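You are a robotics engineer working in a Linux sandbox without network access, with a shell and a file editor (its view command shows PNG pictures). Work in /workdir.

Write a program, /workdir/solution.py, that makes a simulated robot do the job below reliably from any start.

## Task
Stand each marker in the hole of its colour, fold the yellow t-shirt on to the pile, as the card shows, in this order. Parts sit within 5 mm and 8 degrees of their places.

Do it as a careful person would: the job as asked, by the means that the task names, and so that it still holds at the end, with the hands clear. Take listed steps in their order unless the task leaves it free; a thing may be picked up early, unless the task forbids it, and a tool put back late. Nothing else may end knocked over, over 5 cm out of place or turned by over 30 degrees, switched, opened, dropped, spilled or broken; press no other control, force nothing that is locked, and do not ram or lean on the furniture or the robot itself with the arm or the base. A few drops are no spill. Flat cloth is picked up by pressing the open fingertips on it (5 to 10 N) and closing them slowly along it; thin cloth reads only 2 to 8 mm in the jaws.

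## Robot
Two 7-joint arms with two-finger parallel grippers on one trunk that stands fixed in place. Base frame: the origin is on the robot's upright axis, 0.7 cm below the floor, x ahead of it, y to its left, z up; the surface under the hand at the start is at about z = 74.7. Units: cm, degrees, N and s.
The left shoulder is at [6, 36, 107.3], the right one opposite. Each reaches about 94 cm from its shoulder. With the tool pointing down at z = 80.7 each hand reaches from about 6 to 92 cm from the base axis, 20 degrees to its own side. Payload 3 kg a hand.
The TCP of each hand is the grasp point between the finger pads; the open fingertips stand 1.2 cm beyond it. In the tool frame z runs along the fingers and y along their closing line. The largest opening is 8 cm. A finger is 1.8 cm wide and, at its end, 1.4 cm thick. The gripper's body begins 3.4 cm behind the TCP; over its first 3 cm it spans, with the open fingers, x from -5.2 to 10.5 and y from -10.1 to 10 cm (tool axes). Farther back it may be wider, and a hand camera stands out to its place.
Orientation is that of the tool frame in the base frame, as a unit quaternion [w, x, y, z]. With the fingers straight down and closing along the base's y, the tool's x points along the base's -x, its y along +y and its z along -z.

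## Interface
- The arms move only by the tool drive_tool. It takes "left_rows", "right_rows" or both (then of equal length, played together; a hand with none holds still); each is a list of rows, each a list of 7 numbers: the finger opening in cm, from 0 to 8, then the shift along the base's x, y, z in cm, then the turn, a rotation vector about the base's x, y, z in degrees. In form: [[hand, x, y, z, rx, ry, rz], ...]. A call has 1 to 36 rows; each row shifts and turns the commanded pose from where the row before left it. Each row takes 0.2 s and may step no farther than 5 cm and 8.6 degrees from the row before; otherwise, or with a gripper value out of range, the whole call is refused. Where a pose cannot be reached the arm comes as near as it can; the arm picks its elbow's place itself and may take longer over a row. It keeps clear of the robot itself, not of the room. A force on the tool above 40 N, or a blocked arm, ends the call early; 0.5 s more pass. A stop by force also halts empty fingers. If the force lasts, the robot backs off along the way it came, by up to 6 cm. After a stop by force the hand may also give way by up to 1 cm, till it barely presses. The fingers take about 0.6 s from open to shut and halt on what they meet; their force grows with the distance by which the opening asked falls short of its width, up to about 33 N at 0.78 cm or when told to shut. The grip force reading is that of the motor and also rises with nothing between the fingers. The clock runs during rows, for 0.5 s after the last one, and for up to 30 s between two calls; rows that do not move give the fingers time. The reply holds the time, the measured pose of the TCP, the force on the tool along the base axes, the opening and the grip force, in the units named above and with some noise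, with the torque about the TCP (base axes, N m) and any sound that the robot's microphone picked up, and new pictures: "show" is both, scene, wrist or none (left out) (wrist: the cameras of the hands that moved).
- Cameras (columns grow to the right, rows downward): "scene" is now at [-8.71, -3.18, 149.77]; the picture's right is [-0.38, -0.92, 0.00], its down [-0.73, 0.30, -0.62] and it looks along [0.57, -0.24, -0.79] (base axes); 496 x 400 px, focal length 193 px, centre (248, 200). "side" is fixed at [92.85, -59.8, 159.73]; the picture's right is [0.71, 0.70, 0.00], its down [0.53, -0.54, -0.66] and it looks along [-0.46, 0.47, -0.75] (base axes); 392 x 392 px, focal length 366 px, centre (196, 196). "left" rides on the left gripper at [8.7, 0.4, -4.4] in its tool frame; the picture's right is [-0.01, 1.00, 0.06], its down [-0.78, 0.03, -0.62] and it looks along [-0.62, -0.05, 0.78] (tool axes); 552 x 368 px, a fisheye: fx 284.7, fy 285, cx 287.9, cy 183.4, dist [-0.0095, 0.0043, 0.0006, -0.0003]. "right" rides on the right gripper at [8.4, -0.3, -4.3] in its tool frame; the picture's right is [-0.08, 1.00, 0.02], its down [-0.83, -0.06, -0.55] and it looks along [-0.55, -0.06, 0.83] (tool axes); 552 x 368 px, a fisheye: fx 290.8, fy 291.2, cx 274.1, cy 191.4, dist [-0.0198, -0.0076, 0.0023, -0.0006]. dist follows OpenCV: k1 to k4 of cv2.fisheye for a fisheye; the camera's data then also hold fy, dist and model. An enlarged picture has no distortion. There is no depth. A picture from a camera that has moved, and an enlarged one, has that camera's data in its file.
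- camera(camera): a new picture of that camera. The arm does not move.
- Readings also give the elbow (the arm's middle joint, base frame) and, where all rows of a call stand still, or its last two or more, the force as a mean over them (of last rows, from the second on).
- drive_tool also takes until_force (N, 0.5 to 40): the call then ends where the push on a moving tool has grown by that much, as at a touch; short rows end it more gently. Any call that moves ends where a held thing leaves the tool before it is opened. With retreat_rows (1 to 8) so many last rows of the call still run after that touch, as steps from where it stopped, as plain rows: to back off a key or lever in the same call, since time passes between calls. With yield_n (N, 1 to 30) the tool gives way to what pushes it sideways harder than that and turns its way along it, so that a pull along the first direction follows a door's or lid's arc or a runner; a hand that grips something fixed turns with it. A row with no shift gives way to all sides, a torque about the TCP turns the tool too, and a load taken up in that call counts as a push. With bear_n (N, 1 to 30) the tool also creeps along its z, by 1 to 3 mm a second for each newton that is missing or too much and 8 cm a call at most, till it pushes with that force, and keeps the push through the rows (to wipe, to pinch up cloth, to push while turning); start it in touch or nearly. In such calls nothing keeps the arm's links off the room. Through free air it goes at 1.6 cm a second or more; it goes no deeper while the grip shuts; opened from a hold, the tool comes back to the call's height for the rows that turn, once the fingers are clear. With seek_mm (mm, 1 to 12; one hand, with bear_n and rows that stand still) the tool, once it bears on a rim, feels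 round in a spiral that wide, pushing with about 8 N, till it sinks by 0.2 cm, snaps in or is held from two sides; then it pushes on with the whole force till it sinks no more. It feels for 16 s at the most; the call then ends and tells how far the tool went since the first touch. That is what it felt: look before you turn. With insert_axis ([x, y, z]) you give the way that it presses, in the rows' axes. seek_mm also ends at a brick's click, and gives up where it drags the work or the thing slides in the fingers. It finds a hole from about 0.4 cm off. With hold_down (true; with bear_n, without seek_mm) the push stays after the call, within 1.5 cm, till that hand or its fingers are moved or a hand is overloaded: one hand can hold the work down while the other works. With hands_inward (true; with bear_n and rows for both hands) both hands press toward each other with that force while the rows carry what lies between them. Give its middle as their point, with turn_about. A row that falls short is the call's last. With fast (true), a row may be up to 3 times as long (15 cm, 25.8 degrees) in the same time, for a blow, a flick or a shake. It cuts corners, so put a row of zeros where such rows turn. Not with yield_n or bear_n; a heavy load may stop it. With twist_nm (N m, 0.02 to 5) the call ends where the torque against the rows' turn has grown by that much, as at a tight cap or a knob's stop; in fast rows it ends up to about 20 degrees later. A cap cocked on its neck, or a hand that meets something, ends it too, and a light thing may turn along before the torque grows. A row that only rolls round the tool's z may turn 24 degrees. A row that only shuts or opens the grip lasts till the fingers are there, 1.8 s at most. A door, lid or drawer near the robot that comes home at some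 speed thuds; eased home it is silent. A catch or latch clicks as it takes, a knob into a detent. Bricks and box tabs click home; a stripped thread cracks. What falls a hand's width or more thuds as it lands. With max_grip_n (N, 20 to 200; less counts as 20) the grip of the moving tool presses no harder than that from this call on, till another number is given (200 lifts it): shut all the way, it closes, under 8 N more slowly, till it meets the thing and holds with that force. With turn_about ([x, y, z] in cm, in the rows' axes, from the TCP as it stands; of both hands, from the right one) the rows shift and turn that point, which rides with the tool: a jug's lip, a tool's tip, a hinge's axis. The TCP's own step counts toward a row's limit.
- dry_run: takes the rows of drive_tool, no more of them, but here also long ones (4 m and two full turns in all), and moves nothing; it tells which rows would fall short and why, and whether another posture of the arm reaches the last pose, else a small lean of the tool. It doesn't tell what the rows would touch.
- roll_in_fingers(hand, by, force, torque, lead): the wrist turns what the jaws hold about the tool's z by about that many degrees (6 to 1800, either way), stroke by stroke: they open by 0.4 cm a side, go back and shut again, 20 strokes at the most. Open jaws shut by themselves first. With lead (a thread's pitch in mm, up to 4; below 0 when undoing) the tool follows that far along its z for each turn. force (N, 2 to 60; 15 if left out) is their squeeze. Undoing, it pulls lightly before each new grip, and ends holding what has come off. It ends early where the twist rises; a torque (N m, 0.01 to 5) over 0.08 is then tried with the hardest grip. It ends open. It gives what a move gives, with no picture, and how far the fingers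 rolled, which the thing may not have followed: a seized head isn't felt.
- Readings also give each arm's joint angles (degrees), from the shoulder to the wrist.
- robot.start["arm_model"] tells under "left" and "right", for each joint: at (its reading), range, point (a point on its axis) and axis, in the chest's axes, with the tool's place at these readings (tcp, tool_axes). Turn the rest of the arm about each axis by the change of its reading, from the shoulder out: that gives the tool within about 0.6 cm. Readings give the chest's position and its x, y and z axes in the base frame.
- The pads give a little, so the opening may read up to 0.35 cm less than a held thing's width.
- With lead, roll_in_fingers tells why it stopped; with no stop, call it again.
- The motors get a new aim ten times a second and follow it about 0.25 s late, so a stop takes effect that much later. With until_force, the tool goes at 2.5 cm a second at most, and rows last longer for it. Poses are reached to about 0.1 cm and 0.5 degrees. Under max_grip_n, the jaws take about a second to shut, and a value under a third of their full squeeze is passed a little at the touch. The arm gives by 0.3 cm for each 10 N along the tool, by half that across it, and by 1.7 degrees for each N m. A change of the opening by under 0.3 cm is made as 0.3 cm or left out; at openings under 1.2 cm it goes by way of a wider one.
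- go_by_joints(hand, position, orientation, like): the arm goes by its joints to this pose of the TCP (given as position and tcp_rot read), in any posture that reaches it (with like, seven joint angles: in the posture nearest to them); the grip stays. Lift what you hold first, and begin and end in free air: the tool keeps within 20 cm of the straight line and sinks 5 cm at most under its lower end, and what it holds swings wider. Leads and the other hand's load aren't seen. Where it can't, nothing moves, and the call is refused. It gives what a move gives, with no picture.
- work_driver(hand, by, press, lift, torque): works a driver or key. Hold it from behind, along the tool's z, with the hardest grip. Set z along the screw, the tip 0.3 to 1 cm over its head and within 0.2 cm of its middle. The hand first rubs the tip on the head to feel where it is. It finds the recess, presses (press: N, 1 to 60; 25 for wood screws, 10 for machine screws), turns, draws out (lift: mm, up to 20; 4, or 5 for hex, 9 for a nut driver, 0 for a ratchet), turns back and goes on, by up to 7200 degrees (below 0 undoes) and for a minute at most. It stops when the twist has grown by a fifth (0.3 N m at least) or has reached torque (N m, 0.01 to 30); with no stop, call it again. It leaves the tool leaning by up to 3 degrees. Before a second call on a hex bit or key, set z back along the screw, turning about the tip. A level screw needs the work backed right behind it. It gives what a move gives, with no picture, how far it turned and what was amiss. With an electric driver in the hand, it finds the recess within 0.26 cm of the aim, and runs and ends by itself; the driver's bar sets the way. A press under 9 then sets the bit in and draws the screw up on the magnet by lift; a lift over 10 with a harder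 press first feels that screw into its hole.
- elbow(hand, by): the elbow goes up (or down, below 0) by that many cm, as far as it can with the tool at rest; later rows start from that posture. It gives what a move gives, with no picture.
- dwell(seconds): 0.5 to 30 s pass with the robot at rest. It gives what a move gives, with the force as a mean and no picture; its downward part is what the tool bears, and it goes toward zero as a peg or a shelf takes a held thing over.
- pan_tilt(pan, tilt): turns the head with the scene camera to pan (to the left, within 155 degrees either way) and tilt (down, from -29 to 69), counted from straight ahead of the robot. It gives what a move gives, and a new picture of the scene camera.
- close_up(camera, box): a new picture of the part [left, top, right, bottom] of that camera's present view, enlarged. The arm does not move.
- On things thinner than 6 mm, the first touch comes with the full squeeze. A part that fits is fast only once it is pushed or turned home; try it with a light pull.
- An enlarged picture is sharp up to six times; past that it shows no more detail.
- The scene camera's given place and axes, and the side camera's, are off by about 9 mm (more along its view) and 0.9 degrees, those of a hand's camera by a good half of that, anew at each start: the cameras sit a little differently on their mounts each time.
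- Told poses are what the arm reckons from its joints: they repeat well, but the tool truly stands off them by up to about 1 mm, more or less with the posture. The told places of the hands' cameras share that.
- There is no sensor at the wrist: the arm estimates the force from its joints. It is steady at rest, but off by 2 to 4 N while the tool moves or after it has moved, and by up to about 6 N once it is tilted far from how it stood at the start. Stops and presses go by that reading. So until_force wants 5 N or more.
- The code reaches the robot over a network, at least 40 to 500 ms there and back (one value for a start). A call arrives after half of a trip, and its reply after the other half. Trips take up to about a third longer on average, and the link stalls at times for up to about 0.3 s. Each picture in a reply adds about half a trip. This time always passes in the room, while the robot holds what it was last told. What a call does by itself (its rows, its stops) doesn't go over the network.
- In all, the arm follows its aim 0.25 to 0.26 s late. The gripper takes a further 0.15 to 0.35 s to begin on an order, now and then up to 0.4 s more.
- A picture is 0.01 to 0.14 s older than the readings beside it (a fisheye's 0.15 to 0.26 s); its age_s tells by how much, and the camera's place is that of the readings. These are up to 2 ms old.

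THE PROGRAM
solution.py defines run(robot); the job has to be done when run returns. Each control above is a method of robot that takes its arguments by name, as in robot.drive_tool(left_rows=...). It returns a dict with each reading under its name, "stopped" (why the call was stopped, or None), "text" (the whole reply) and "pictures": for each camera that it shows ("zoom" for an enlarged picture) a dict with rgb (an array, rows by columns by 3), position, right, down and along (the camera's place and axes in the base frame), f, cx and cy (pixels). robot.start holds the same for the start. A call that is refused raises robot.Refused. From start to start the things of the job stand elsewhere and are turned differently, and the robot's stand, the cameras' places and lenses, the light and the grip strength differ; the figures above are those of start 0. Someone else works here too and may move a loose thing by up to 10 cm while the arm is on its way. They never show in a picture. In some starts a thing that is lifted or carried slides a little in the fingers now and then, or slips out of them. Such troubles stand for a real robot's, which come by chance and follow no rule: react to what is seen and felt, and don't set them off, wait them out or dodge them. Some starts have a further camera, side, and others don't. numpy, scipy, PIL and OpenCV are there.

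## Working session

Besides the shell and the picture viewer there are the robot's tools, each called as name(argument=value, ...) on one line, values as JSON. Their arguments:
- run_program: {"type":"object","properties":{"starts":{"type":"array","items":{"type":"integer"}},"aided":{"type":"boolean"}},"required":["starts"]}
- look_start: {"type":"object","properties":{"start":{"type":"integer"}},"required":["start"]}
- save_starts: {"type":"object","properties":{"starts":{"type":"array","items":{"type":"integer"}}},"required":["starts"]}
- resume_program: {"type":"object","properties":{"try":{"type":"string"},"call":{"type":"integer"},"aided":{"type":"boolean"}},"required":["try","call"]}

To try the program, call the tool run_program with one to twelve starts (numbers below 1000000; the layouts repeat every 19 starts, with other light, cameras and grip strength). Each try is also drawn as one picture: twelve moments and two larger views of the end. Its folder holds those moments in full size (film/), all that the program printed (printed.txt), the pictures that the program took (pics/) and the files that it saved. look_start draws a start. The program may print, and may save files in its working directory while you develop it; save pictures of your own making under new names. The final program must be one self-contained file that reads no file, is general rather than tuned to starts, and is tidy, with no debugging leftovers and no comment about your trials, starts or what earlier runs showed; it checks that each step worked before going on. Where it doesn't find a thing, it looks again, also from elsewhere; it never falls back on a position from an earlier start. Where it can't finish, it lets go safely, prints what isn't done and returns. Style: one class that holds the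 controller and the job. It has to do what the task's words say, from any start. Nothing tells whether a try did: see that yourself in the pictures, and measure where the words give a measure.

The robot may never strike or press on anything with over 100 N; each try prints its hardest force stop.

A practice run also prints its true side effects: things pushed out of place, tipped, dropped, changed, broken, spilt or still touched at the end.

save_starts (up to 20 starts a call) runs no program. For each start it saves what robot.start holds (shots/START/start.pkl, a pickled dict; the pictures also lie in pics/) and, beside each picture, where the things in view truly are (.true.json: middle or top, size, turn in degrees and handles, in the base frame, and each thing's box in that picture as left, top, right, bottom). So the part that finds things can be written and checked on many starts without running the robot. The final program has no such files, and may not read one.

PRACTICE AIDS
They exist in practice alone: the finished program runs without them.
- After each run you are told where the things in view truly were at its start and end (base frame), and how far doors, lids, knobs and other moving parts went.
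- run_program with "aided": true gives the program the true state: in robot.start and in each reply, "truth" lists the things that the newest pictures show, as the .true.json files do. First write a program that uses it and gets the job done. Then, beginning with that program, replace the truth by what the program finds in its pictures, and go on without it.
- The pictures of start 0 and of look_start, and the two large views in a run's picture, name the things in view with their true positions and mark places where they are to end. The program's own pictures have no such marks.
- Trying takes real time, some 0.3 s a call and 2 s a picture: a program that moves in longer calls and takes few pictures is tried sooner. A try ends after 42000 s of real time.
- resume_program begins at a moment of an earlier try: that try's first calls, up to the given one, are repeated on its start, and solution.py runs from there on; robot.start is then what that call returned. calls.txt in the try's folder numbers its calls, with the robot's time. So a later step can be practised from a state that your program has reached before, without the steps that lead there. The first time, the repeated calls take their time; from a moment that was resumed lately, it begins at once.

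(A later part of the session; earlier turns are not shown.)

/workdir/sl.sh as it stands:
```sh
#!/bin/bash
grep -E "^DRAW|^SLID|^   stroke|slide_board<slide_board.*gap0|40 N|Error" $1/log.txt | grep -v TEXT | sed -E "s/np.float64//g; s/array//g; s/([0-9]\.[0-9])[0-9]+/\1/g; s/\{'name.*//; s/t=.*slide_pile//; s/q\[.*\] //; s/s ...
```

```bash
cd /workdir && cat dev/slide3.py; for r in runs/045_* runs/047_* runs/044_*; do [ -f $r/log.txt ] && grep -q DRAW $r/log.txt && { s=${r##*start}; echo "== $r layout $((s%19))"; [ $s != 500 ] && ./sl.sh $r | head -32; }; done; sed -n 1,110p src/p1.py
```

```text
def run(robot):
    j = Dbg(Spy(robot)); j.survey(); j.look_at_pile(); log("table", j.table)
    home = j.pile.middle, j.pile.angle
    for d, a in (((-6, -9), 12), ((-5, -6), -14)):
        guarded(j, lambda: j.slide_pile(home[0] + np.array(d) @ axes(home[1]), home[1] + a))
        j.look_at_pile()
        guarded(j, lambda: j.slide_pile(*home))
        j.look_at_pile()
    j.park()
== runs/045_start105 layout 10
DRAW (([56.4, 19.9]), 44.0) [56.8 30.7] 32.0 
 stroke (([56.8 , 30.7]), ([-7.7, -0. ]), 44.0) 0.0 [70.4 39.3 76.3 32.0 36. 0. 8. ]
 stroke (([56.8 , 30.7]), ([ 0. , -7.5]), 44.0) 0.5 [ 50.2 41.3 76.2 -57.9 -20. 0. 8. ]
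 stroke (([51.2, 25.4]), ([ 0. , -7.5]), 44.0) 4.0 [ 44.6 35.9 76.2 -57.9 -20. 0. 8. ]
 stroke (([62.0, 25.3]), ([-7.7, -0. ]), 44.0) 0.5 [ 75.7 33.9 76.2 -147.9 -20. 0. 8. ]
DRAW (([56.4, 19.9]), 44.0) [62.3 25.8] 44.0 
 stroke (([62.3, 25.8]), ([-8.3, -0. ]), 44.0) 0.5 [ 73.9 37.0 76.2 -135.9 -20. 0. 8. ]
SLID None (([56.4, 19.9]), 44.0) [56.8 20.3] 46.0 
DRAW (([56.8 , 30.7]), 32.0) [56.9 20.3] 45.0 
 stroke (([56.9, 20.3]), ([5.3, 3.8]), 32.0) 0.5 [ 59.3 34.6 76.2 -135. -20. 0. 0. ]
 stroke (([56.9, 20.3]), ([0. , 5.0]), 32.0) 0.0 [ 65.7 11.6 76.3 -45. 36. 0. 8. ]
 stroke (([59.4, 26.5]), ([0. , 5.0]), 32.0) 0.0 [ 68.2 17.7 76.3 -45. 36. 0. 8. ]
 stroke (([54.2, 24.6]), ([5.3, 3.8]), 32.0) 0.5 [ 56.6 38.9 76.2 -135. -20. 0. 0. ]
#47 l[59.4, 34.8, 75.4] F[1.1, 0.1, 1.6] gap0.0 STOP changed by as much as was asked; the commanded pose now lies on the row's lin
#48 l[65.0, 39.8, 75.4] F[-2.4, -3.4, 11.7] gap0.0 
#49 l[66.2, 40.6, 82.0] F[0.5, -1.0, -0.5] gap0.0 
DRAW (([56.8 , 30.7]), 32.0) [57.5 26.9] 26.0 
 stroke (([57.5, 26.9]), ([1.4, 1.0]), 32.0) 0.5 [ 64.4 39.7 76.2 -153.9 -20. 0. 0. ]
 stroke (([57.5, 26.9]), ([0. , 2.6]), 32.0) 0.0 [ 62.9 15.8 76.3 -63.9 36. 0. 8. ]
 stroke (([58.2 , 28.5]), ([0. , 2.6]), 32.0) 0.0 [ 63.6 17.4 76.3 -63.9 36. 0. 8. ]
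 stroke (([56.1, 29.1]), ([1.4, 1.0]), 32.0) 0.5 [ 63.0 41.9 76.2 -153.9 -20. 0. 0. ]
#53 l[64.4, 39.7, 75.4] F[1.5, -0.6, 1.1] gap0.0 STOP changed by as much as was asked; the commanded pose now lies on the row's li
#54 l[63.8, 41.8, 75.4] F[0.8, -4.2, 8.8] gap0.0 
#55 l[64.8, 42.7, 81.9] F[0.1, 0.4, 0.0] gap0.0 
DRAW (([56.8 , 30.7]), 32.0) [57.8 28.3] 28.0 
 stroke (([57.8, 28.3]), ([0. , 2.6]), 32.0) 0.0 [ 63.6 17.3 76.3 -61.9 36. 0. 8. ]
SLID None (([56.8 , 30.7]), 32.0) [55.6 30.3] 34.0 
DRAW (([55.7, 23.0]), 18.0) [55.6 30.2] 35.3 
 stroke (([55.6, 30.2]), ([-2.1, -0. ]), 18.0) 0.2 [68.6 39.4 76.3 35.3 36. 0. 8. ]
 stroke (([55.6, 30.2]), ([ 0. , -6.8]), 18.0) 0.5 [ 48.5 40.3 76.2 -54.6 -20. 0. 8. ]
 stroke (([53.6, 29.5]), ([ 0. , -6.8]), 18.0) 0.5 [ 46.4 39.6 76.2 -54.6 -20. 0. 8. ]
 stroke (([57.7, 23.7]), ([-2.1, -0. ]), 18.0) 0.5 [ 70.7 32.9 76.2 -144.6 -20. 0. 8. ]
== runs/045_start111 layout 16
DRAW (([48.4, 53.6]), -12.9) [57.7 59.2] -24.9 
 stroke (([57.7, 59.2]), ([-7.7, -0. ]), -12.9) 8.6 [ 71.9 52.6 77.1 -24.9 36. 0. 8. ]
 stroke (([57.7, 59.2]), ([ 0. , -7.5]), -12.9) 0.5 [ 62.9 70.4 77.0 -114.9 -20. 0. 8. ]
 stroke (([50.1, 61. ]), ([ 0. , -7.5]), -12.9) 0.0 [55.3 72.1 77.1 65.0 36. 0. 8. ]
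 stroke (([56.0, 51.9]), ([-7.7, -0. ]), -12.9) 3.5 [ 70.2 45.3 77.1 -24.9 36. 0. 8. ]
DRAW (([48.4, 53.6]), -12.9) [57.7 51.3] -2.9 
 stroke (([57.7, 51.3]), ([-9.5, -0. ]), -12.9) 10.8 [73.3 50.5 77.1 -2.9 36. 0. 8. ]
DRAW (([48.4, 53.6]), -12.9) [57.9 51.3] -2.9 
 stroke (([57.9, 51.3]), ([-9.6, -0. ]), -12.9) 11.1 [73.5 50.5 77.1 -2.9 36. 0. 8. ]
DRAW (([48.4, 53.6]), -12.9) [57.8 51.4] -4.9 
 stroke (([57.8 , 51.4]), ([-9.5, -0. ]), -12.9) 10.7 [73.3 50.0 77.1 -4.9 36. 0. 8. ]
DRAW (([48.4, 53.6]), -12.9) [57.9 51.4] -4.9 
 stroke (([57.9, 51.4]), ([-9.7, -0. ]), -12.9) 11.0 [73.5 50.0 77.1 -4.9 36. 0. 8. ]
DRAW (([48.4, 53.6]), -12.9) [57.8 51.5] -4.9 
 stroke (([57.8, 51.5]), ([-9.6, -0. ]), -12.9) 10.8 [73.4 50.1 77.1 -4.9 36. 0. 8. ]
DRAW (([48.4, 53.6]), -12.9) [57.9 51.4] -4.9 
 stroke (([57.9, 51.4]), ([-9.7, -0. ]), -12.9) 11.0 [73.5 50.0 77.1 -4.9 36. 0. 8. ]
DRAW (([48.4, 53.6]), -12.9) [57.8 51.4] -4.9 
 stroke (([57.8, 51.4]), ([-9.6, -0. ]), -12.9) 10.9 [73.4 50.0 77.1 -4.9 36. 0. 8. ]
SLID None (([48.4, 53.6]), -12.9) [57.7 51.4] -4.9 
DRAW (([57.7, 59.2]), -24.9) [57.9 51.3] -3.3 
 stroke (([57.9, 51.3]), ([-3.5, -0. ]), -24.9) 7.6 [73.1 50.4 77.1 -3.3 36. 0. 8. ]
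 stroke (([57.9, 51.3]), ([0. , 7.0]), -24.9) 0.0 [ 57.2 39.1 77.1 -93.3 36. 0. 8. ]
 stroke (([54.7, 52.8]), ([0. , 7.0]), -24.9) 0.0 [ 54.0 40.6 77.1 -93.3 36. 0. 8. ]
 stroke (([60.9, 57.7]), ([-3.5, -0. ]), -24.9) 16.9 [76.1 56.8 77.1 -3.3 36. 0. 8. ]
DRAW (([57.7, 59.2]), -24.9) [61.1 57.5] -22.9 
 stroke (([61.1, 57.5]), ([-3.8, -0. ]), -24.9) 13.2 [ 75.0 51.6 77.1 -22.9 36. 0. 8. ]
DRAW (([57.7, 59.2]), -24.9) [60.9 57.5] -22.9 
 stroke (([60.9, 57.5]), ([-3.6, -0. ]), -24.9) 12.8 [ 74.8 51.6 77.1 -22.9 36. 0. 8. ]
DRAW (([57.7, 59.2]), -24.9) [60.9 57.5] -22.9 
 stroke (([60.9 , 57.5]), ([-3.6, -0. ]), -24.9) 12.7 [ 74.8 51.5 77.1 -22.9 36. 0. 8. ]
DRAW (([57.7, 59.2]), -24.9) [60.8 57.4] -22.9 
== runs/045_start112 layout 17
DRAW (([48.1, 51.8]), -11.1) [57.1 57.7] -23.1 
 stroke (([57.1, 57.7]), ([-7.7, -0. ]), -11.1) 10.2 [ 72.7 51.1 76.2 -23.2 36. 0. 8. ]
 stroke (([57.1, 57.7]), ([ 0. , -7.5]), -11.1) 0.0 [62.4 69.9 76.2 66.8 36. 0. 8. ]
 stroke (([49.5, 59.2]), ([ 0. , -7.5]), -11.1) 0.0 [54.8 71.4 76.2 66.8 36. 0. 8. ]
 stroke (([55.7, 50.3]), ([-7.7, -0. ]), -11.1) 5.8 [ 71.2 43.6 76.2 -23.2 36. 0. 8. ]
DRAW (([48.1, 51.8]), -11.1) [54.7 50.0] -19.1 
 stroke (([54.7 , 50.0]), ([-6.8, -0. ]), -11.1) 4.7 [ 70.6 44.4 76.2 -19.2 36. 0. 8. ]
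SLID None (([48.1, 51.8]), -11.1) [48.3 50.6] -9.1 
DRAW (([57.1, 57.7]), -23.1) [48.3 50.6 ] -8.9 
 stroke (([48.3, 50.6 ]), ([5.2, 3.8]), -23.1) 4.6 [62.2 57.8 76.2 -8.9 36. 0. 0. ]
 stroke (([48.3, 50.6 ]), ([0. , 6.1]), -23.1) 1.2 [ 46.3 37.7 76.1 81.0 -20. 0. 8. ]
 stroke (([54.7, 52.0]), ([0. , 6.1]), -23.1) 0.0 [ 52.7 39.2 76.2 -98.9 36. 0. 8. ]
 stroke (([50.8, 56.2]), ([5.2, 3.8]), -23.1) 11.7 [64.6 63.4 76.2 -8.9 36. 0. 0. ]
#48 l[62.2, 57.7, 75.3] F[-0.2, 2.0, 2.1] gap0.0 STOP changed by as much as was asked; the commanded pose now lies on the row's li
#49 l[69.9, 55.7, 75.3] F[-4.3, 2.6, 10.1] gap0.0 
#50 l[71.3, 55.0, 81.9] F[0.7, 2.3, 1.1] gap0.0 
DRAW (([57.1, 57.7]), -23.1) [53.7 53.6] -27.1 
 stroke (([53.7, 53.6]), ([1.5, 1.1]), -23.1) 9.3 [ 69.1 56.1 76.2 -27.2 36. 0. 0. ]
 stroke (([53.7, 53.6]), ([0. , 3.9]), -23.1) 0.0 [ 47.7 42.1 76.2 -117.2 36. 0. 8. ]
 stroke (([55.6, 54.1]), ([0. , 3.9]), -23.1) 0.0 [ 49.7 42.6 76.2 -117.2 36. 0. 8. ]
 stroke (([55.2, 57.3]), ([1.5, 1.1]), -23.1) 18.3 [ 70.7 59.8 76.2 -27.2 36. 0. 0. ]
DRAW (([57.1, 57.7]), -23.1) [54.6 57.6] -21.1 
 stroke (([54.6, 57.6]), ([2.2, 1.6]), -23.1) 18.3 [ 69.7 61.7 76.2 -21.2 36. 0. 0. ]
#59 l[69.8, 61.9, 75.3] F[-0.1, 2.3, 1.3] gap0.0 STOP changed by as much as was asked; the commanded pose now lies on the row's li
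#60 l[70.5, 61.8, 75.3] F[-4.0, 3.2, 10.2] gap0.0 
#61 l[70.6, 61.8, 75.3] F[-2.0, 3.1, 8.6] gap0.0 
#62 l[70.6, 61.8, 75.3] F[-2.0, 2.8, 7.2] gap0.0 
#63 l[70.6, 61.8, 75.3] F[-2.5, 3.6, 7.2] gap0.0 
#64 l[70.7, 61.7, 75.3] F[-3.9, 2.8, 11.0] gap0.0 
#65 l[71.6, 61.1, 80.7] F[0.9, 2.1, 0.7] gap0.0 
DRAW (([57.1, 57.7]), -23.1) [55.0 57.7] -21.1 
 stroke (([55.0, 57.7]), ([1.9, 1.4]), -23.1) 18.9 [ 70.1 61.8 76.2 -21.2 36. 0. 0. ]
== runs/045_start119 layout 5
DRAW (([48.6, 43.7]), 45.6) [48.6 54.5] 33.6 
 stroke (([48.6, 54.5]), ([-7.7, -0. ]), 45.6) 0.0 [61.4 63.0 76.1 33.6 36. 0. 8. ]
 stroke (([48.6, 54.5]), ([ 0. , -7.5]), 45.6) 0.5 [ 40.9 66.0 76.1 -56.3 -20. 0. 8. ]
 stroke (([43.2, 48.9]), ([ 0. , -7.5]), 45.6) 3.5 [ 35.5 60.5 76.1 -56.3 -20. 0. 8. ]
 stroke (([54.0, 49.2]), ([-7.7, -0. ]), 45.6) 0.5 [ 66.8 57.7 76.1 -146.3 -20. 0. 8. ]
DRAW (([48.6, 43.7]), 45.6) [54.6 49.7] 47.6 
 stroke (([54.6, 49.7]), ([-8.5, -0. ]), 45.6) 0.5 [ 64.9 61.1 76.1 -132.3 -20. 0. 8. ]
SLID None (([48.6, 43.7]), 45.6) [48.9 43.8] 47.6 
DRAW (([48.6, 54.5]), 33.6) [49.0 43.7] 46.9 
 stroke (([49.0, 43.7]), ([5.6, 5.0]), 33.6) 0.5 [ 49.3 58.5 76.1 -133.0 -20. 0. 0. ]
 stroke (([49.0, 43.7]), ([0. , 4.1]), 33.6) 0.0 [ 59.0 34.4 76.1 -43.0 36. 0. 8. ]
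 stroke (([50.9, 51.1]), ([0. , 4.1]), 33.6) 0.0 [ 60.9 41.7 76.1 -43.0 36. 0. 8. ]
 stroke (([46.7, 47.2 ]), ([5.6, 5.0]), 33.6) 0.5 [ 47.1 61.9 76.1 -133.0 -20. 0. 0. ]
#48 l[49.5, 58.4, 75.3] F[0.7, -0.1, -0.1] gap0.0 STOP changed by as much as was asked; the commanded pose now lies on the row's l
#49 l[54.6, 65.2, 75.2] F[-5.1, -5.2, 12.1] gap0.0 
#50 l[55.8, 66.1, 81.8] F[0.4, -1.3, -3.4] gap0.0 
DRAW (([48.6, 54.5]), 33.6) [49.7 51.1] 29.6 
 stroke (([49.7, 51.1]), ([0.9, 0.8]), 33.6) 0.5 [ 54.5 65.1 76.1 -150.3 -20. 0. 0. ]
 stroke (([49.7, 51.1]), ([0. , 2.5]), 33.6) 0.0 [ 56.5 39.2 76.1 -60.3 36. 0. 8. ]
 stroke (([50.1 , 52.3]), ([0. , 2.5]), 33.6) 0.0 [ 56.8 40.4 76.1 -60.3 36. 0. 8. ]
 stroke (([48.3, 53.2]), ([0.9, 0.8]), 33.6) 0.5 [ 53.0 67.2 76.1 -150.3 -20. 0. 0. ]
#54 l[54.4, 65.0, 75.3] F[-0.1, -0.5, 1.6] gap0.0 STOP changed by as much as was asked; the commanded pose now lies on the row's l
#55 l[53.9, 66.6, 75.2] F[-1.3, -3.7, 11.0] gap0.0 
#56 l[55.0, 67.4, 81.7] F[0.1, -1.2, -1.0] gap0.0 
DRAW (([48.6, 54.5]), 33.6) [49.9 52.1] 33.6 
 stroke (([49.9, 52.1]), ([0. , 2.6]), 33.6) 0.0 [ 57.5 40.7 76.1 -56.3 36. 0. 8. ]
SLID None (([48.6, 54.5]), 33.6) [48.2 54.0] 35.6 
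DRAW (([47.8, 46.7]), 19.6) [48.2 54.0] 36.0 
 stroke (([48.2 , 54.0]), ([-2.7, -0. ]), 19.6) 0.0 [60.4 62.9 76.1 36.0 36. 0. 8. ]
 stroke (([48.2 , 54.0]), ([ 0. , -6.6]), 19.6) 0.0 [ 40.0 65.1 76.1 126.0 36. 0. 8. ]
 stroke (([45.5, 53.0]), ([ 0. , -6.6]), 19.6) 0.0 [ 37.4 64.2 76.1 126.0 36. 0. 8. ]
 stroke (([50.4, 47.7]), ([-2.7, -0. ]), 19.6) 0.0 [62.7 56.6 76.1 36.0 36. 0. 8. ]
== runs/045_start121 layout 7
DRAW (([40.6, 32.3]), 36.6) [42.3 43.0] 24.6 
 stroke (([42.3, 43.0]), ([-7.7, -0. ]), 36.6) 0.0 [56.8 49.7 77.4 24.6 36. 0. 8. ]
 stroke (([42.3, 43.0]), ([ 0. , -7.5]), 36.6) 8.2 [ 37. 54.7 77.3 -65.3 -20. 0. 8. ]
 stroke (([36.1, 38.4]), ([ 0. , -7.5]), 36.6) 22.1 [ 30.7 50.1 77.3 -65.3 -20. 0. 8. ]
 stroke (([46.8, 37.0]), ([-7.7, -0. ]), 36.6) 0.0 [61.3 43.6 77.4 24.6 36. 0. 8. ]
DRAW (([40.6, 32.3]), 36.6) [36.5 37.9] 38.6 
 stroke (([36.5, 37.9]), ([ 0. , -6.8]), 36.6) 24.9 [ 28.4 47.9 77.3 -51.3 -20. 0. 8. ]
SLID None (([40.6, 32.3]), 36.6) [40.9 32.4] 38.6 
DRAW (([42.3, 43.0]), 24.6) [40.9 32.4] 38.6 
 stroke (([40.9, 32.4]), ([5.7, 4.4]), 24.6) 0.5 [ 44.4 46.9 77.3 -141.3 -20. 0. 0. ]
 stroke (([40.9, 32.4]), ([0. , 4.6]), 24.6) 0.0 [ 48.7 22.7 77.4 -51.3 36. 0. 8. ]
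 stroke (([44.2, 38.8]), ([0. , 4.6]), 24.6) 0.0 [ 52.0 29.1 77.4 -51.3 36. 0. 8. ]
 stroke (([39. , 36.6]), ([5.7, 4.4]), 24.6) 0.5 [ 42.4 51.1 77.3 -141.3 -20. 0. 0. ]
#57 t=103.9 real=97 drive_tool come_to<slide_board<slide_board l[44.5, 46.8, 104.4] F[0.0, 0.1, -1.0] gap0.0 
#60 l[44.3, 46.9, 76.5] F[0.5, 1.5, 1.2] gap0.0 STOP changed by as much as was asked; the commanded pose now lies on the row's lin
#61 l[51.2, 51.9, 76.4] F[-4.0, -2.5, 14.0] gap0.0 
#62 l[52.5, 52.6, 83.0] F[0.8, 0.4, -1.9] gap0.0 
DRAW (([42.3, 43.0]), 24.6) [43.6 38.8] 22.6 
 stroke (([43.6, 38.8]), ([0. , 4.3]), 24.6) 0.0 [ 48.4 27.3 77.4 -67.3 36. 0. 8. ]
SLID None (([42.3, 43.0]), 24.6) [42.4 43.4] 18.6 
DRAW (([40.3 , 35.5]), 10.6) [42.5 43.6] 18.4 
 stroke (([42.5, 43.6]), ([-3.7, -0. ]), 10.6) 0.0 [57.6 48.6 77.4 18.4 36. 0. 8. ]
 stroke (([42.5, 43.6]), ([ 0. , -7.5]), 10.6) 0.0 [ 38.5 55.7 77.4 108.4 36. 0. 8. ]
 stroke (([38.9, 42.9]), ([ 0. , -7.5]), 10.6) 1.3 [ 34.8 55.0 77.4 108.4 36. 0. 8. ]
 stroke (([43.9, 36.2]), ([-3.7, -0. ]), 10.6) 0.0 [59.0 41.2 77.4 18.4 36. 0. 8. ]
DRAW (([40.3 , 35.5]), 10.6) [44.7 35.9] 16.6 
 stroke (([44.7, 35.9]), ([-4.4, -0. ]), 10.6) 0.0 [60. 40.5 77.4 16.6 36. 0. 8. ]
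SLID None (([40.3 , 35.5]), 10.6) [40.6 35.0] 10.6 
DRAW (([42.3, 43.0]), 24.6) [40.6 35.0] 12.0 
 stroke (([40.6, 35.0]), ([4.8, 3.6]), 24.6) 0.5 [ 50.4 46.2 77.3 -167.9 -20. 0. 0. ]
 stroke (([40.6, 35.0]), ([0. , 2.9]), 24.6) 0.0 [ 43.3 22.8 77.4 -77.9 36. 0. 8. ]
 stroke (([43.5, 40.3]), ([0. , 2.9]), 24.6) 0.0 [ 46.2 28.1 77.4 -77.9 36. 0. 8. ]
== runs/047_start140 layout 7
DRAW (([47.9, 31.1]), 25.3) [42.3 42.9] 25.3 
 stroke (([42.3, 42.9]), ([ 0., -13.]), 25.3) 5.2 [ 36.8 54.6 77.3 -64.6 -20. 0. 8. ]
SLID None (([47.9, 31.1]), 25.3) [48.6 31.5] 29.3 
DRAW (([42.3, 42.9]), 25.2) [48.6 31.7] 27.8 
 stroke (([48.6, 31.7]), ([-0.9, -0. ]), 25.2) 0.0 [62.5 39.0 77.3 27.8 36. 0. 8. ]
 stroke (([48.6, 31.7]), ([ 0. , 12.8]), 25.2) 0.0 [ 54.5 20.7 77.3 -62.1 36. 0. 8. ]
 stroke (([47.8, 31.3]), ([ 0. , 12.8]), 25.2) 0.0 [ 53.6 20.3 77.3 -62.1 36. 0. 8. ]
 stroke (([43.2, 43.3]), ([-0.9, -0. ]), 25.2) 0.0 [57.0 50.6 77.3 27.8 36. 0. 8. ]
DRAW (([42.3, 42.9]), 25.2) [47.9 31.3] 27.2 
 stroke (([47.9, 31.3]), ([ 0. , 12.8]), 25.2) 0.0 [ 53.6 20.2 77.3 -62.8 36. 0. 8. ]
DRAW (([42.3, 42.9]), 25.2) [44.8 44.8] 13.2 
 stroke (([44.8, 44.8]), ([-3.0, -0. ]), 25.2) 0.0 [60.0 48.4 77.3 13.2 36. 0. 8. ]
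SLID None (([42.3, 42.9]), 25.2) [42.5 42.9] 23.2 
== runs/047_start500 layout 6
== runs/047_start510 layout 16
DRAW (([48.9 , 40.0]), -24.6) [57.6 59.1] -24.6 
 stroke (([57.6, 59.1]), ([ 0., -21.]), -24.6) 0.5 [ 62.7 70.2 77.0 -114.6 -20. 0. 8. ]
SLID None (([48.9 , 40.0]), -24.6) [49.4 40.2] -22.6 
DRAW (([57.6, 59.1]), -24.9) [49.5 40.2] -23.1 
 stroke (([49.5, 40.2]), ([ 0. , 20.5]), -24.9) 0.2 [ 44.7 29.0 77.1 -113.2 36. 0. 8. ]
SLID None (([57.6, 59.1]), -24.9) [57.8 58.7] -24.9 
== runs/047_start511 layout 17
DRAW (([51.5, 43.8]), -21.8) [57.1 57.7] -21.8 
 stroke (([57.1, 57.7]), ([ 0., -15.]), -21.8) 0.5 [ 61.9 69.8 76.1 -111.8 -20. 0. 8. ]
SLID None (([51.5, 43.8]), -21.8) [52.1 43.6] -19.8 
DRAW (([57.1, 57.6]), -21.8) [52.1 43.6] -19.0 
 stroke (([52.1, 43.6]), ([ 0. , 14.9]), -21.8) 0.0 [ 48.0 31.7 76.2 -109.0 36. 0. 8. ]
SLID None (([57.1, 57.6]), -21.8) [57.9 57.2] -21.8 
== runs/047_start529 layout 16
DRAW (([48.9, 40.1]), -24.9) [57.8 59.1] -24.9 
 stroke (([57.8 , 59.1]), ([ 0., -21.]), -24.9) 0.5 [ 62.9 70.3 77.1 -114.9 -20. 0. 8. ]
DRAW (([48.9, 40.1]), -24.9) [51.3 38.9] -12.9 
 stroke (([51.3, 38.9]), ([-2.6, -0. ]), -24.9) 0.0 [ 66.4 35.4 77.1 -12.9 36. 0. 8. ]
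SLID None (([48.9, 40.1]), -24.9) [49.6 40.0] -20.9 
DRAW (([57.7, 59.2 ]), -25.2) [49.7 40.0] -21.5 
 stroke (([49.7, 40.0]), ([ 0. , 20.7]), -25.2) 0.0 [ 45.2 28.6 77.1 -111.5 36. 0. 8. ]
DRAW (([57.7, 59.2 ]), -25.2) [56.7 59.8] -13.2 
 stroke (([56.7, 59.8]), ([1.2, 0.9]), -25.2) 15.6 [ 69.1 65.5 77.1 -13.2 36. 0. 0. ]
 stroke (([56.7, 59.8]), ([ 0. , -1.0]), -25.2) 0.5 [ 59.5 71.7 77.1 -103.2 -20. 0. 8. ]
 stroke (([58.2, 60.1]), ([ 0. , -1.0]), -25.2) 0.5 [ 61.0 72.0 77.1 -103.2 -20. 0. 8. ]
 stroke (([56.2, 58.8]), ([1.2, 0.9]), -25.2) 12.8 [ 68.6 64.5 77.1 -13.2 36. 0. 0. ]
SLID None (([57.7, 59.2 ]), -25.2) [56.6 59.0] -17.2 
== runs/047_start567 layout 16
DRAW (([48.8 , 40.0]), -24.9) [57.6 59.0] -24.9 
 stroke (([57.6, 59.0]), ([ 0., -21.]), -24.9) 0.5 [ 62.8 70.1 77.1 -114.9 -20. 0. 8. ]
DRAW (([48.8 , 40.0]), -24.9) [51.7 38.7] -12.9 
 stroke (([51.7, 38.7]), ([-3.2, -0. ]), -24.9) 0.0 [ 66.8 35.2 77.1 -12.9 36. 0. 8. ]
SLID None (([48.8 , 40.0]), -24.9) [49.5 40.1] -20.9 
DRAW (([57.6, 59.0]), -24.4) [49.8 40.1] -21.8 
 stroke (([49.8, 40.1]), ([ 0. , 20.4]), -24.4) 0.0 [ 45.2 28.7 77.1 -111.8 36. 0. 8. ]
SLID None (([57.6, 59.0]), -24.4) [59.0 58.8] -28.4 
== runs/044_start105 layout 10
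DRAW (([56.5 , 19.9]), 44.0) [56.8 30.8 ] 32.0 
DRAW (([56.5 , 19.9]), 44.0) [62.7 26.3] 48.0 
SLID None (([56.5 , 19.9]), 44.0) [56.9 20.5] 44.0 
DRAW (([56.8, 30.8 ]), 32.0) [56.9 20.6 ] 44.9 
#47 l[59.2, 34.9, 75.4] F[0.4, -1.0, 1.5] gap0.0 STOP changed by as much as was asked; the commanded pose now lies on the row's li
#48 l[64.9, 39.8, 75.4] F[0.8, 0.3, 17.2] gap0.0 
#49 l[65.7, 40.6, 81.5] F[1.4, 0.4, 0.0] gap0.0 
DRAW (([56.8, 30.8 ]), 32.0) [58.2 26.6] 28.0 
#53 l[64.4, 39.7, 75.4] F[0.1, 0.7, 0.6] gap0.0 STOP changed by as much as was asked; the commanded pose now lies on the row's lin
#54 l[63.9, 41.0, 75.4] F[0.9, -1.8, 14.5] gap0.0 
#55 l[64.9, 41.8, 81.7] F[0.2, -1.2, -1.1] gap0.0 
DRAW (([56.8, 30.8 ]), 32.0) [58.3 27.7 ] 30.0 
SLID None (([56.8, 30.8 ]), 32.0) [56.0 30.6 ] 34.0 
DRAW (([55.7, 23.0]), 18.0) [56.0 30.5] 33.6 
DRAW (([55.7, 23.0]), 18.0) [53.5 29.0] 26.0 
DRAW (([55.7, 23.0]), 18.0) [58.3 23.4] 34.0 
SLID None (([55.7, 23.0]), 18.0) [56.2 21.8] 26.0 
DRAW (([56.8, 30.8 ]), 32.0) [56.2 21.9] 26.5 
#87 l[62.6, 34.5, 75.4] F[2.7, 0.2, 0.8] gap0.0 STOP changed by as much as was asked; the commanded pose now lies on the row's lin
#88 l[63.7, 41.0, 75.4] F[-0.1, -0.4, 18.1] gap0.0 
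#89 l[64.7, 41.6, 81.5] F[0.2, -0.5, -0.2] gap0.0 
DRAW (([56.8, 30.8 ]), 32.0) [58.3 27.5] 32.0 
SLID None (([56.8, 30.8 ]), 32.0) [55.8 30.0] 36.0 
== runs/044_start108 layout 13
DRAW (([50.3 , 27.8]), 38.5) [51.6 38.5] 26.5 
DRAW (([50.3 , 27.8]), 38.5) [56.6 33.1] 40.5 
SLID None (([50.3 , 27.8]), 38.5) [50.7 27.4] 40.5 
DRAW (([51.6, 38.5]), 26.5) [50.8 27.5] 41.1 
#47 l[53.7, 42.3, 75.3] F[0.6, -0.4, 1.8] gap0.0 STOP changed by as much as was asked; the commanded pose now lies on the row's li
#48 l[60.3, 46.9, 75.3] F[-9.2, -5.7, 23.8] gap0.0 
#49 l[61.6, 47.7, 81.4] F[-0.1, -0.1, -1.5] gap0.0 
DRAW (([51.6, 38.5]), 26.5) [54.2 32.9] 28.5 
SLID None (([51.6, 38.5]), 26.5) [50.9 38.5] 32.5 
DRAW (([49.8, 30.9]), 12.5) [50.7 38.6] 31.6 
DRAW (([49.8, 30.9]), 12.5) [47.8 36.7] 22.5 
SLID None (([49.8, 30.9]), 12.5) [49.0 30.2] 12.5 
DRAW (([51.6, 38.5]), 26.5) [49.0 30.3] 12.5 
#76 l[58.7, 41.6, 75.3] F[-0.1, -0.1, 0.0] gap0.0 STOP changed by as much as was asked; the commanded pose now lies on the row's l
#77 l[59.1, 50.4, 75.3] F[-1.7, -0.2, 18.2] gap0.0 
#78 l[60.1, 50.9, 81.5] F[0.1, 0.3, -0.3] gap0.0 
SLID None (([51.6, 38.5]), 26.5) [51.9 37.2] 24.5 
== runs/044_start111 layout 16
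DRAW (([48.4, 53.5]), -12.6) [57.6 59.2] -24.6 
DRAW (([48.4, 53.5]), -12.6) [55.6 52.1] -16.6 
SLID None (([48.4, 53.5]), -12.6) [48.5 53.2] -10.6 
DRAW (([57.6, 59.2]), -24.6) [48.6 53.1] -10.3 
#48 l[61.6, 59.4, 76.2] F[-0.8, -0.4, -0.8] gap0.0 STOP changed by as much as was asked; the commanded pose now lies on the row's 
#49 l[68.3, 57.9, 76.2] F[0.1, -1.1, 0.2] gap0.0 STOP passed its limit at 41 N (the readings are from after the stop); the command
#50 l[69.6, 57.4, 83.1] F[0.2, -2.2, -1.8] gap0.0 
DRAW (([57.6, 59.2]), -24.6) [54.2 53.9] -20.6 
#54 l[68.0, 57.8, 76.2] F[1.7, -3.4, 0.5] gap0.0 STOP changed by as much as was asked; the commanded pose now lies on the row's li
#55 l[68.8, 57.3, 76.2] F[1.0, -3.1, 19.9] gap0.0 
#56 l[69.8, 56.7, 82.0] F[1.7, -2.4, -1.6] gap0.0 
DRAW (([57.6, 59.2]), -24.6) [54.5 53.7] -20.6 
SLID None (([57.6, 59.2]), -24.6) [57.2 59.5] -24.6 
DRAW (([50.6, 55.8]), -38.6) [57.0 59.5] -24.6 
DRAW (([50.6, 55.8]), -38.6) [52.6 54.8] -38.6 
SLID None (([50.6, 55.8]), -38.6) [50.6 55.9 ] -36.6 
DRAW (([57.6, 59.2]), -24.6) [50.6 55.9] -36.8 
#83 l[65.4, 55.6, 76.2] F[1.3, -3.4, -0.8] gap0.0 STOP changed by as much as was asked; the commanded pose now lies on the row's l
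#84 l[70.5, 60.1, 76.1] F[-3.9, -5.0, 18.0] gap0.0 
#85 l[71.7, 59.6, 82.1] F[-0.3, -1.6, -1.9] gap0.0 
DRAW (([57.6, 59.2]), -24.6) [56.0 57.3] -26.6 
SLID None (([57.6, 59.2]), -24.6) [56.2 60.0] -18.6 
== runs/044_start112 layout 17
DRAW (([48.0, 51.9]), -11.6) [57.1 57.8] -23.6 
DRAW (([48.0, 51.9]), -11.6) [56.7 50.0] -7.6 
DRAW (([48.0, 51.9]), -11.6) [56.7 50.1] -7.6 
DRAW (([48.0, 51.9]), -11.6) [56.8 50.0] -7.6 
DRAW (([48.0, 51.9]), -11.6) [56.8 50.0] -7.6 
DRAW (([48.0, 51.9]), -11.6) [56.8 50.0] -7.6 
DRAW (([48.0, 51.9]), -11.6) [56.6 50.1 ] -7.6 
DRAW (([48.0, 51.9]), -11.6) [56.6 50.1] -7.6 
SLID None (([48.0, 51.9]), -11.6) [56.6 49.9] -7.6 
DRAW (([57.1, 57.8]), -23.6) [56.8 49.9] -6.1 
DRAW (([57.1, 57.8]), -23.6) [56.5 50.1] -5.6 
DRAW (([57.1, 57.8]), -23.6) [56.6 50.0] -5.6 
DRAW (([57.1, 57.8]), -23.6) [56.6 50.1] -5.6 
DRAW (([57.1, 57.8]), -23.6) [56.7 50.1] -5.6 
DRAW (([57.1, 57.8]), -23.6) [56.6 50.0] -5.6 
DRAW (([57.1, 57.8]), -23.6) [56.5 49.9] -5.6 
DRAW (([57.1, 57.8]), -23.6) [56.7 49.9] -5.6 
SLID None (([57.1, 57.8]), -23.6) [56.6 50.1] -5.6 
DRAW (([50.1, 54.3]), -37.6) [56.8 49.9] -5.7 
DRAW (([50.1, 54.3]), -37.6) [56.8 49.8] -5.6 
DRAW (([50.1, 54.3]), -37.6) [56.8 50.0] -5.6 
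DRAW (([50.1, 54.3]), -37.6) [56.8 49.9] -5.6 
DRAW (([50.1, 54.3]), -37.6) [56.8 49.8] -5.6 
DRAW (([50.1, 54.3]), -37.6) [56.8 49.8] -5.6 
DRAW (([50.1, 54.3]), -37.6) [56.8 49.9 ] -5.6 
DRAW (([50.1, 54.3]), -37.6) [56.8 49.9] -5.6 
SLID None (([50.1, 54.3]), -37.6) [56.8 49.9] -5.6 
DRAW (([57.1, 57.8]), -23.6) [56.7 50.0] -6.1 
DRAW (([57.1, 57.8]), -23.6) [56.7 50.0] -5.6 
DRAW (([57.1, 57.8]), -23.6) [56.6 50.0] -5.6 
DRAW (([57.1, 57.8]), -23.6) [56.5 50.1 ] -5.6 
DRAW (([57.1, 57.8]), -23.6) [56.5 50.0] -5.6 
== runs/044_start119 layout 5
DRAW (([48.6, 43.7]), 45.6) [48.6 54.5] 33.6 
DRAW (([48.6, 43.7]), 45.6) [54.8 50.1] 49.6 
SLID None (([48.6, 43.7]), 45.6) [48.4 44.3] 43.6 
DRAW (([48.6, 54.5]), 33.6) [48.4 44.4] 45.0 
#48 l[49.4, 58.9, 75.3] F[-0.3, -0.5, -0.9] gap0.0 STOP changed by as much as was asked; the commanded pose now lies on the row's 
#49 l[53.9, 65.6, 75.2] F[-6.7, -8.0, 24.0] gap0.0 
#50 l[54.9, 66.6, 81.2] F[1.1, -0.5, -2.6] gap0.0 
DRAW (([48.6, 54.5]), 33.6) [51.8 51. ] 41.6 
SLID None (([48.6, 54.5]), 33.6) [49.9 55.3] 33.6 
DRAW (([47.8, 46.7]), 19.6) [50.0 55.3] 32.0 
DRAW (([47.8, 46.7]), 19.6) [51.9 48.1] 19.6 
SLID None (([47.8, 46.7]), 19.6) [47.7 46.6] 19.6 
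DRAW (([48.6, 54.5]), 33.6) [47.7 46.7 ] 18.8 
#77 l[54.9, 59.3, 75.2] F[0.1, 0.0, 0.5] gap0.0 STOP changed by as much as was asked; the commanded pose now lies on the row's lin
#78 l[53.4, 66.9, 75.2] F[1.7, -7.2, 15.6] gap0.0 
#79 l[54.3, 67.9, 81.4] F[-0.2, 0.1, -0.3] gap0.0 
SLID None (([48.6, 54.5]), 33.6) [48.8 53.0] 29.6 
== runs/044_start121 layout 7
DRAW (([40.5, 32.4]), 36.2) [42.3 43.1 ] 24.2 
DRAW (([40.5, 32.4]), 36.2) [46.6 37.5] 34.2 
SLID None (([40.5, 32.4]), 36.2) [40.6 32.8] 36.2 
DRAW (([42.3, 43.1 ]), 24.2) [40.7 32.8] 36.8 
#47 l[44.4, 47.0, 76.5] F[0.4, 1.1, 0.5] gap0.7 STOP passed its limit at 40 N (the readings are from after the stop); the commande
#48 l[50.6, 52.0, 76.5] F[-8.3, -7.0, 26.7] gap0.0 
#49 l[51.9, 52.6, 82.7] F[-0.1, 1.3, -1.5] gap0.0 
DRAW (([42.3, 43.1 ]), 24.2) [44.1 38.6] 26.2 
SLID None (([42.3, 43.1 ]), 24.2) [41.7 43.0] 26.2 
DRAW (([40.2, 35.5]), 10.2) [41.6 43.1] 27.1 
DRAW (([40.2, 35.5]), 10.2) [42.4 36.2] 10.2 
SLID None (([40.2, 35.5]), 10.2) [40.1 35.7] 10.2 
DRAW (([42.3, 43.1 ]), 24.2) [40.0 35.7] 11.3 
#76 l[49.8, 46.7, 76.5] F[0.1, 1.9, 0.8] gap0.0 STOP changed by as much as was asked; the commanded pose now lies on the row's lin
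#77 l[50.1, 53.6, 76.5] F[0.6, -9.1, 17.4] gap0.0 
#78 l[51.3, 54.6, 82.8] F[-0.3, 0.5, -2.1] gap0.0 
DRAW (([42.3, 43.1 ]), 24.2) [42.9 40.9] 24.2 
SLID None (([42.3, 43.1 ]), 24.2) [41.7 42.8] 24.2 


# ------------------------------------------------------------------- reach

def shoulder(hand):
    return np.array([6.0, 36.0 * SIDE[hand], 107.3])


def stretch_of(hand, points, fingers=-UP):
    """How far the wrist is from the shoulder when the fingers point that way."""
    arm = np.asarray(points) - 21.0 * fingers - shoulder(hand)
    along = arm @ fingers
    return np.hypot(along, np.sqrt(np.maximum(norm(arm) ** 2 - along ** 2, 0)) - 8.8)


def turned(goal, turn):
    """The pose, turned about its TCP by a rotation vector."""
    yaw, tilt, roll = (Rotation.from_rotvec(turn, degrees=True)
                       * Rotation.from_euler("ZYX", goal[3:6], degrees=True)).as_euler("ZYX", degrees=True)
    return pose(goal[:3], near(yaw, goal[3]), tilt, roll, goal[6])


def reaching(hand, goal):
    """The goal, leaning out or in no more than the arm needs to reach it."""
    turns = np.outer(np.arange(-44, 58, 2), unit(np.cross(goal[:3] - shoulder(hand), UP)))
    ways = Rotation.from_rotvec(turns, degrees=True).apply(tool_axes(goal[3:6])[:, 2])
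    stretch = np.array([stretch_of(hand, goal[:3], fingers) for fingers in ways])
    return turned(goal, turns[(norm(turns) + 40 * (excess(stretch, 69) + excess(28, stretch))).argmin()])


def easy_yaw(hand, points):
    """The yaw at which the wrist is in the middle of its range."""
    x, y = np.moveaxis(points[..., :2] - shoulder(hand)[:2], -1, 0)
    return np.degrees(np.arctan2(y, x)) - 45 * SIDE[hand]


def crowding(hand, own, other, margin):
    """By how much the other hand stands too close beside this hand's forearm."""
    out = unit(own - shoulder(hand)[:2])
    behind = ((own - other) * out).sum(-1)
    beside = SIDE[hand] * ((own - other) * out[..., ::-1] * [-1, 1]).sum(-1)
    return (behind > 0) * excess(8 + margin + 0.25 * behind, beside)


def lean_apart(width):
    """The tilt that keeps two hands clear of each other when their fingers are that far apart."""
    return -1.4 * excess(23, width)


def abreast(middle, facing, width):
    """Where two hands are that stand side by side."""
    return {h: middle[:2] + SIDE[h] * width / 2 * heading(facing + 90) for h in HANDS}


# Points on the underside of a hand, in the tool frame: fingers, body, cable and camera.
HAND_SHAPE = np.vstack([
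    at(box_points((-0.9, 0.9), (-1.5, 1.5), 4), TIP), at(box_points((-3.3, 3.3), (-10.1, 10.1), 3), -3.4),
    at(box_points((-5.2, -5), (-7, 7), 3), -4), at(box_points((5, 10.5), (-2.5, 2.5), 3), -3.4)])


# ------------------------------------------------------- the shirt's shape

# Half of the flat shirt, as (toward the collar, to the left) from its middle.
HEM, ARMPIT, CUFF_LOW, CUFF_TOP, SHOULDER, NECK = HALF_SHIRT = np.array([
    [-21.2, 15.2], [3.7, 15.4], [3.9, 19.7], [9.2, 23.4], [17.2, 13.2], [21.0, 5.0]])
SHIRT = np.vstack([HALF_SHIRT, HALF_SHIRT[::-1] * [1, -1]])
TWINS = np.array([[1, 1], [1, -1]])                       # a corner and its mirror image
COLLAR_EDGE = [0, 2.5, 4.9, 9], [0.2, -0.1, -1.1, 1.4]   # out from the neck, and toward the hem


def placed(lay, points):
    """Where points of the flat shirt lie.

    A lay is (x, y, angle, scale, way, limit): what is farther than limit from
    the shirt's middle in the direction way is folded back.
    """
    way = heading(lay[4])
    points = points - 2 * np.maximum(points @ way - lay[5], 0)[..., None] * way
    return lay[:2] + lay[3] * points @ axes(lay[2])


def flaps(lay):
    """The outlines of the parts on either side of a lay's fold."""
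    beyond = SHIRT @ heading(lay[4]) - lay[5]
    parts = [], []
    for i in range(len(SHIRT)):
        if (beyond[i - 1] > 0) != (beyond[i] > 0):
            cut = SHIRT[i] + (SHIRT[i - 1] - SHIRT[i]) * beyond[i] / (beyond[i] - beyond[i - 1])
            for part in parts:
                part.append(cut)
        parts[int(beyond[i] > 0)].append(SHIRT[i])
    return [placed(lay, np.array(part)) for part in parts if part]


def painted(outlines, centre, res):
    image = np.zeros((int(72 / res),) * 2, np.uint8)
    for outline in outlines:
        corners = np.round((outline - centre + 36) / res * 16).astype(np.int32)
        cv2.fillPoly(image, [corners], 1, shift=4)
    return image


def centroid(image, res):
    return np.argwhere(image).mean(0)[::-1] * res - 36


def outline_of(grid, mask):
    contours, _ = cv2.findContours(mask.astype(np.uint8), cv2.RETR_EXTERNAL, cv2.CHAIN_APPROX_NONE)
    return grid_points(grid, max(contours, key=cv2.contourArea)[:, 0])[:, :2]
```

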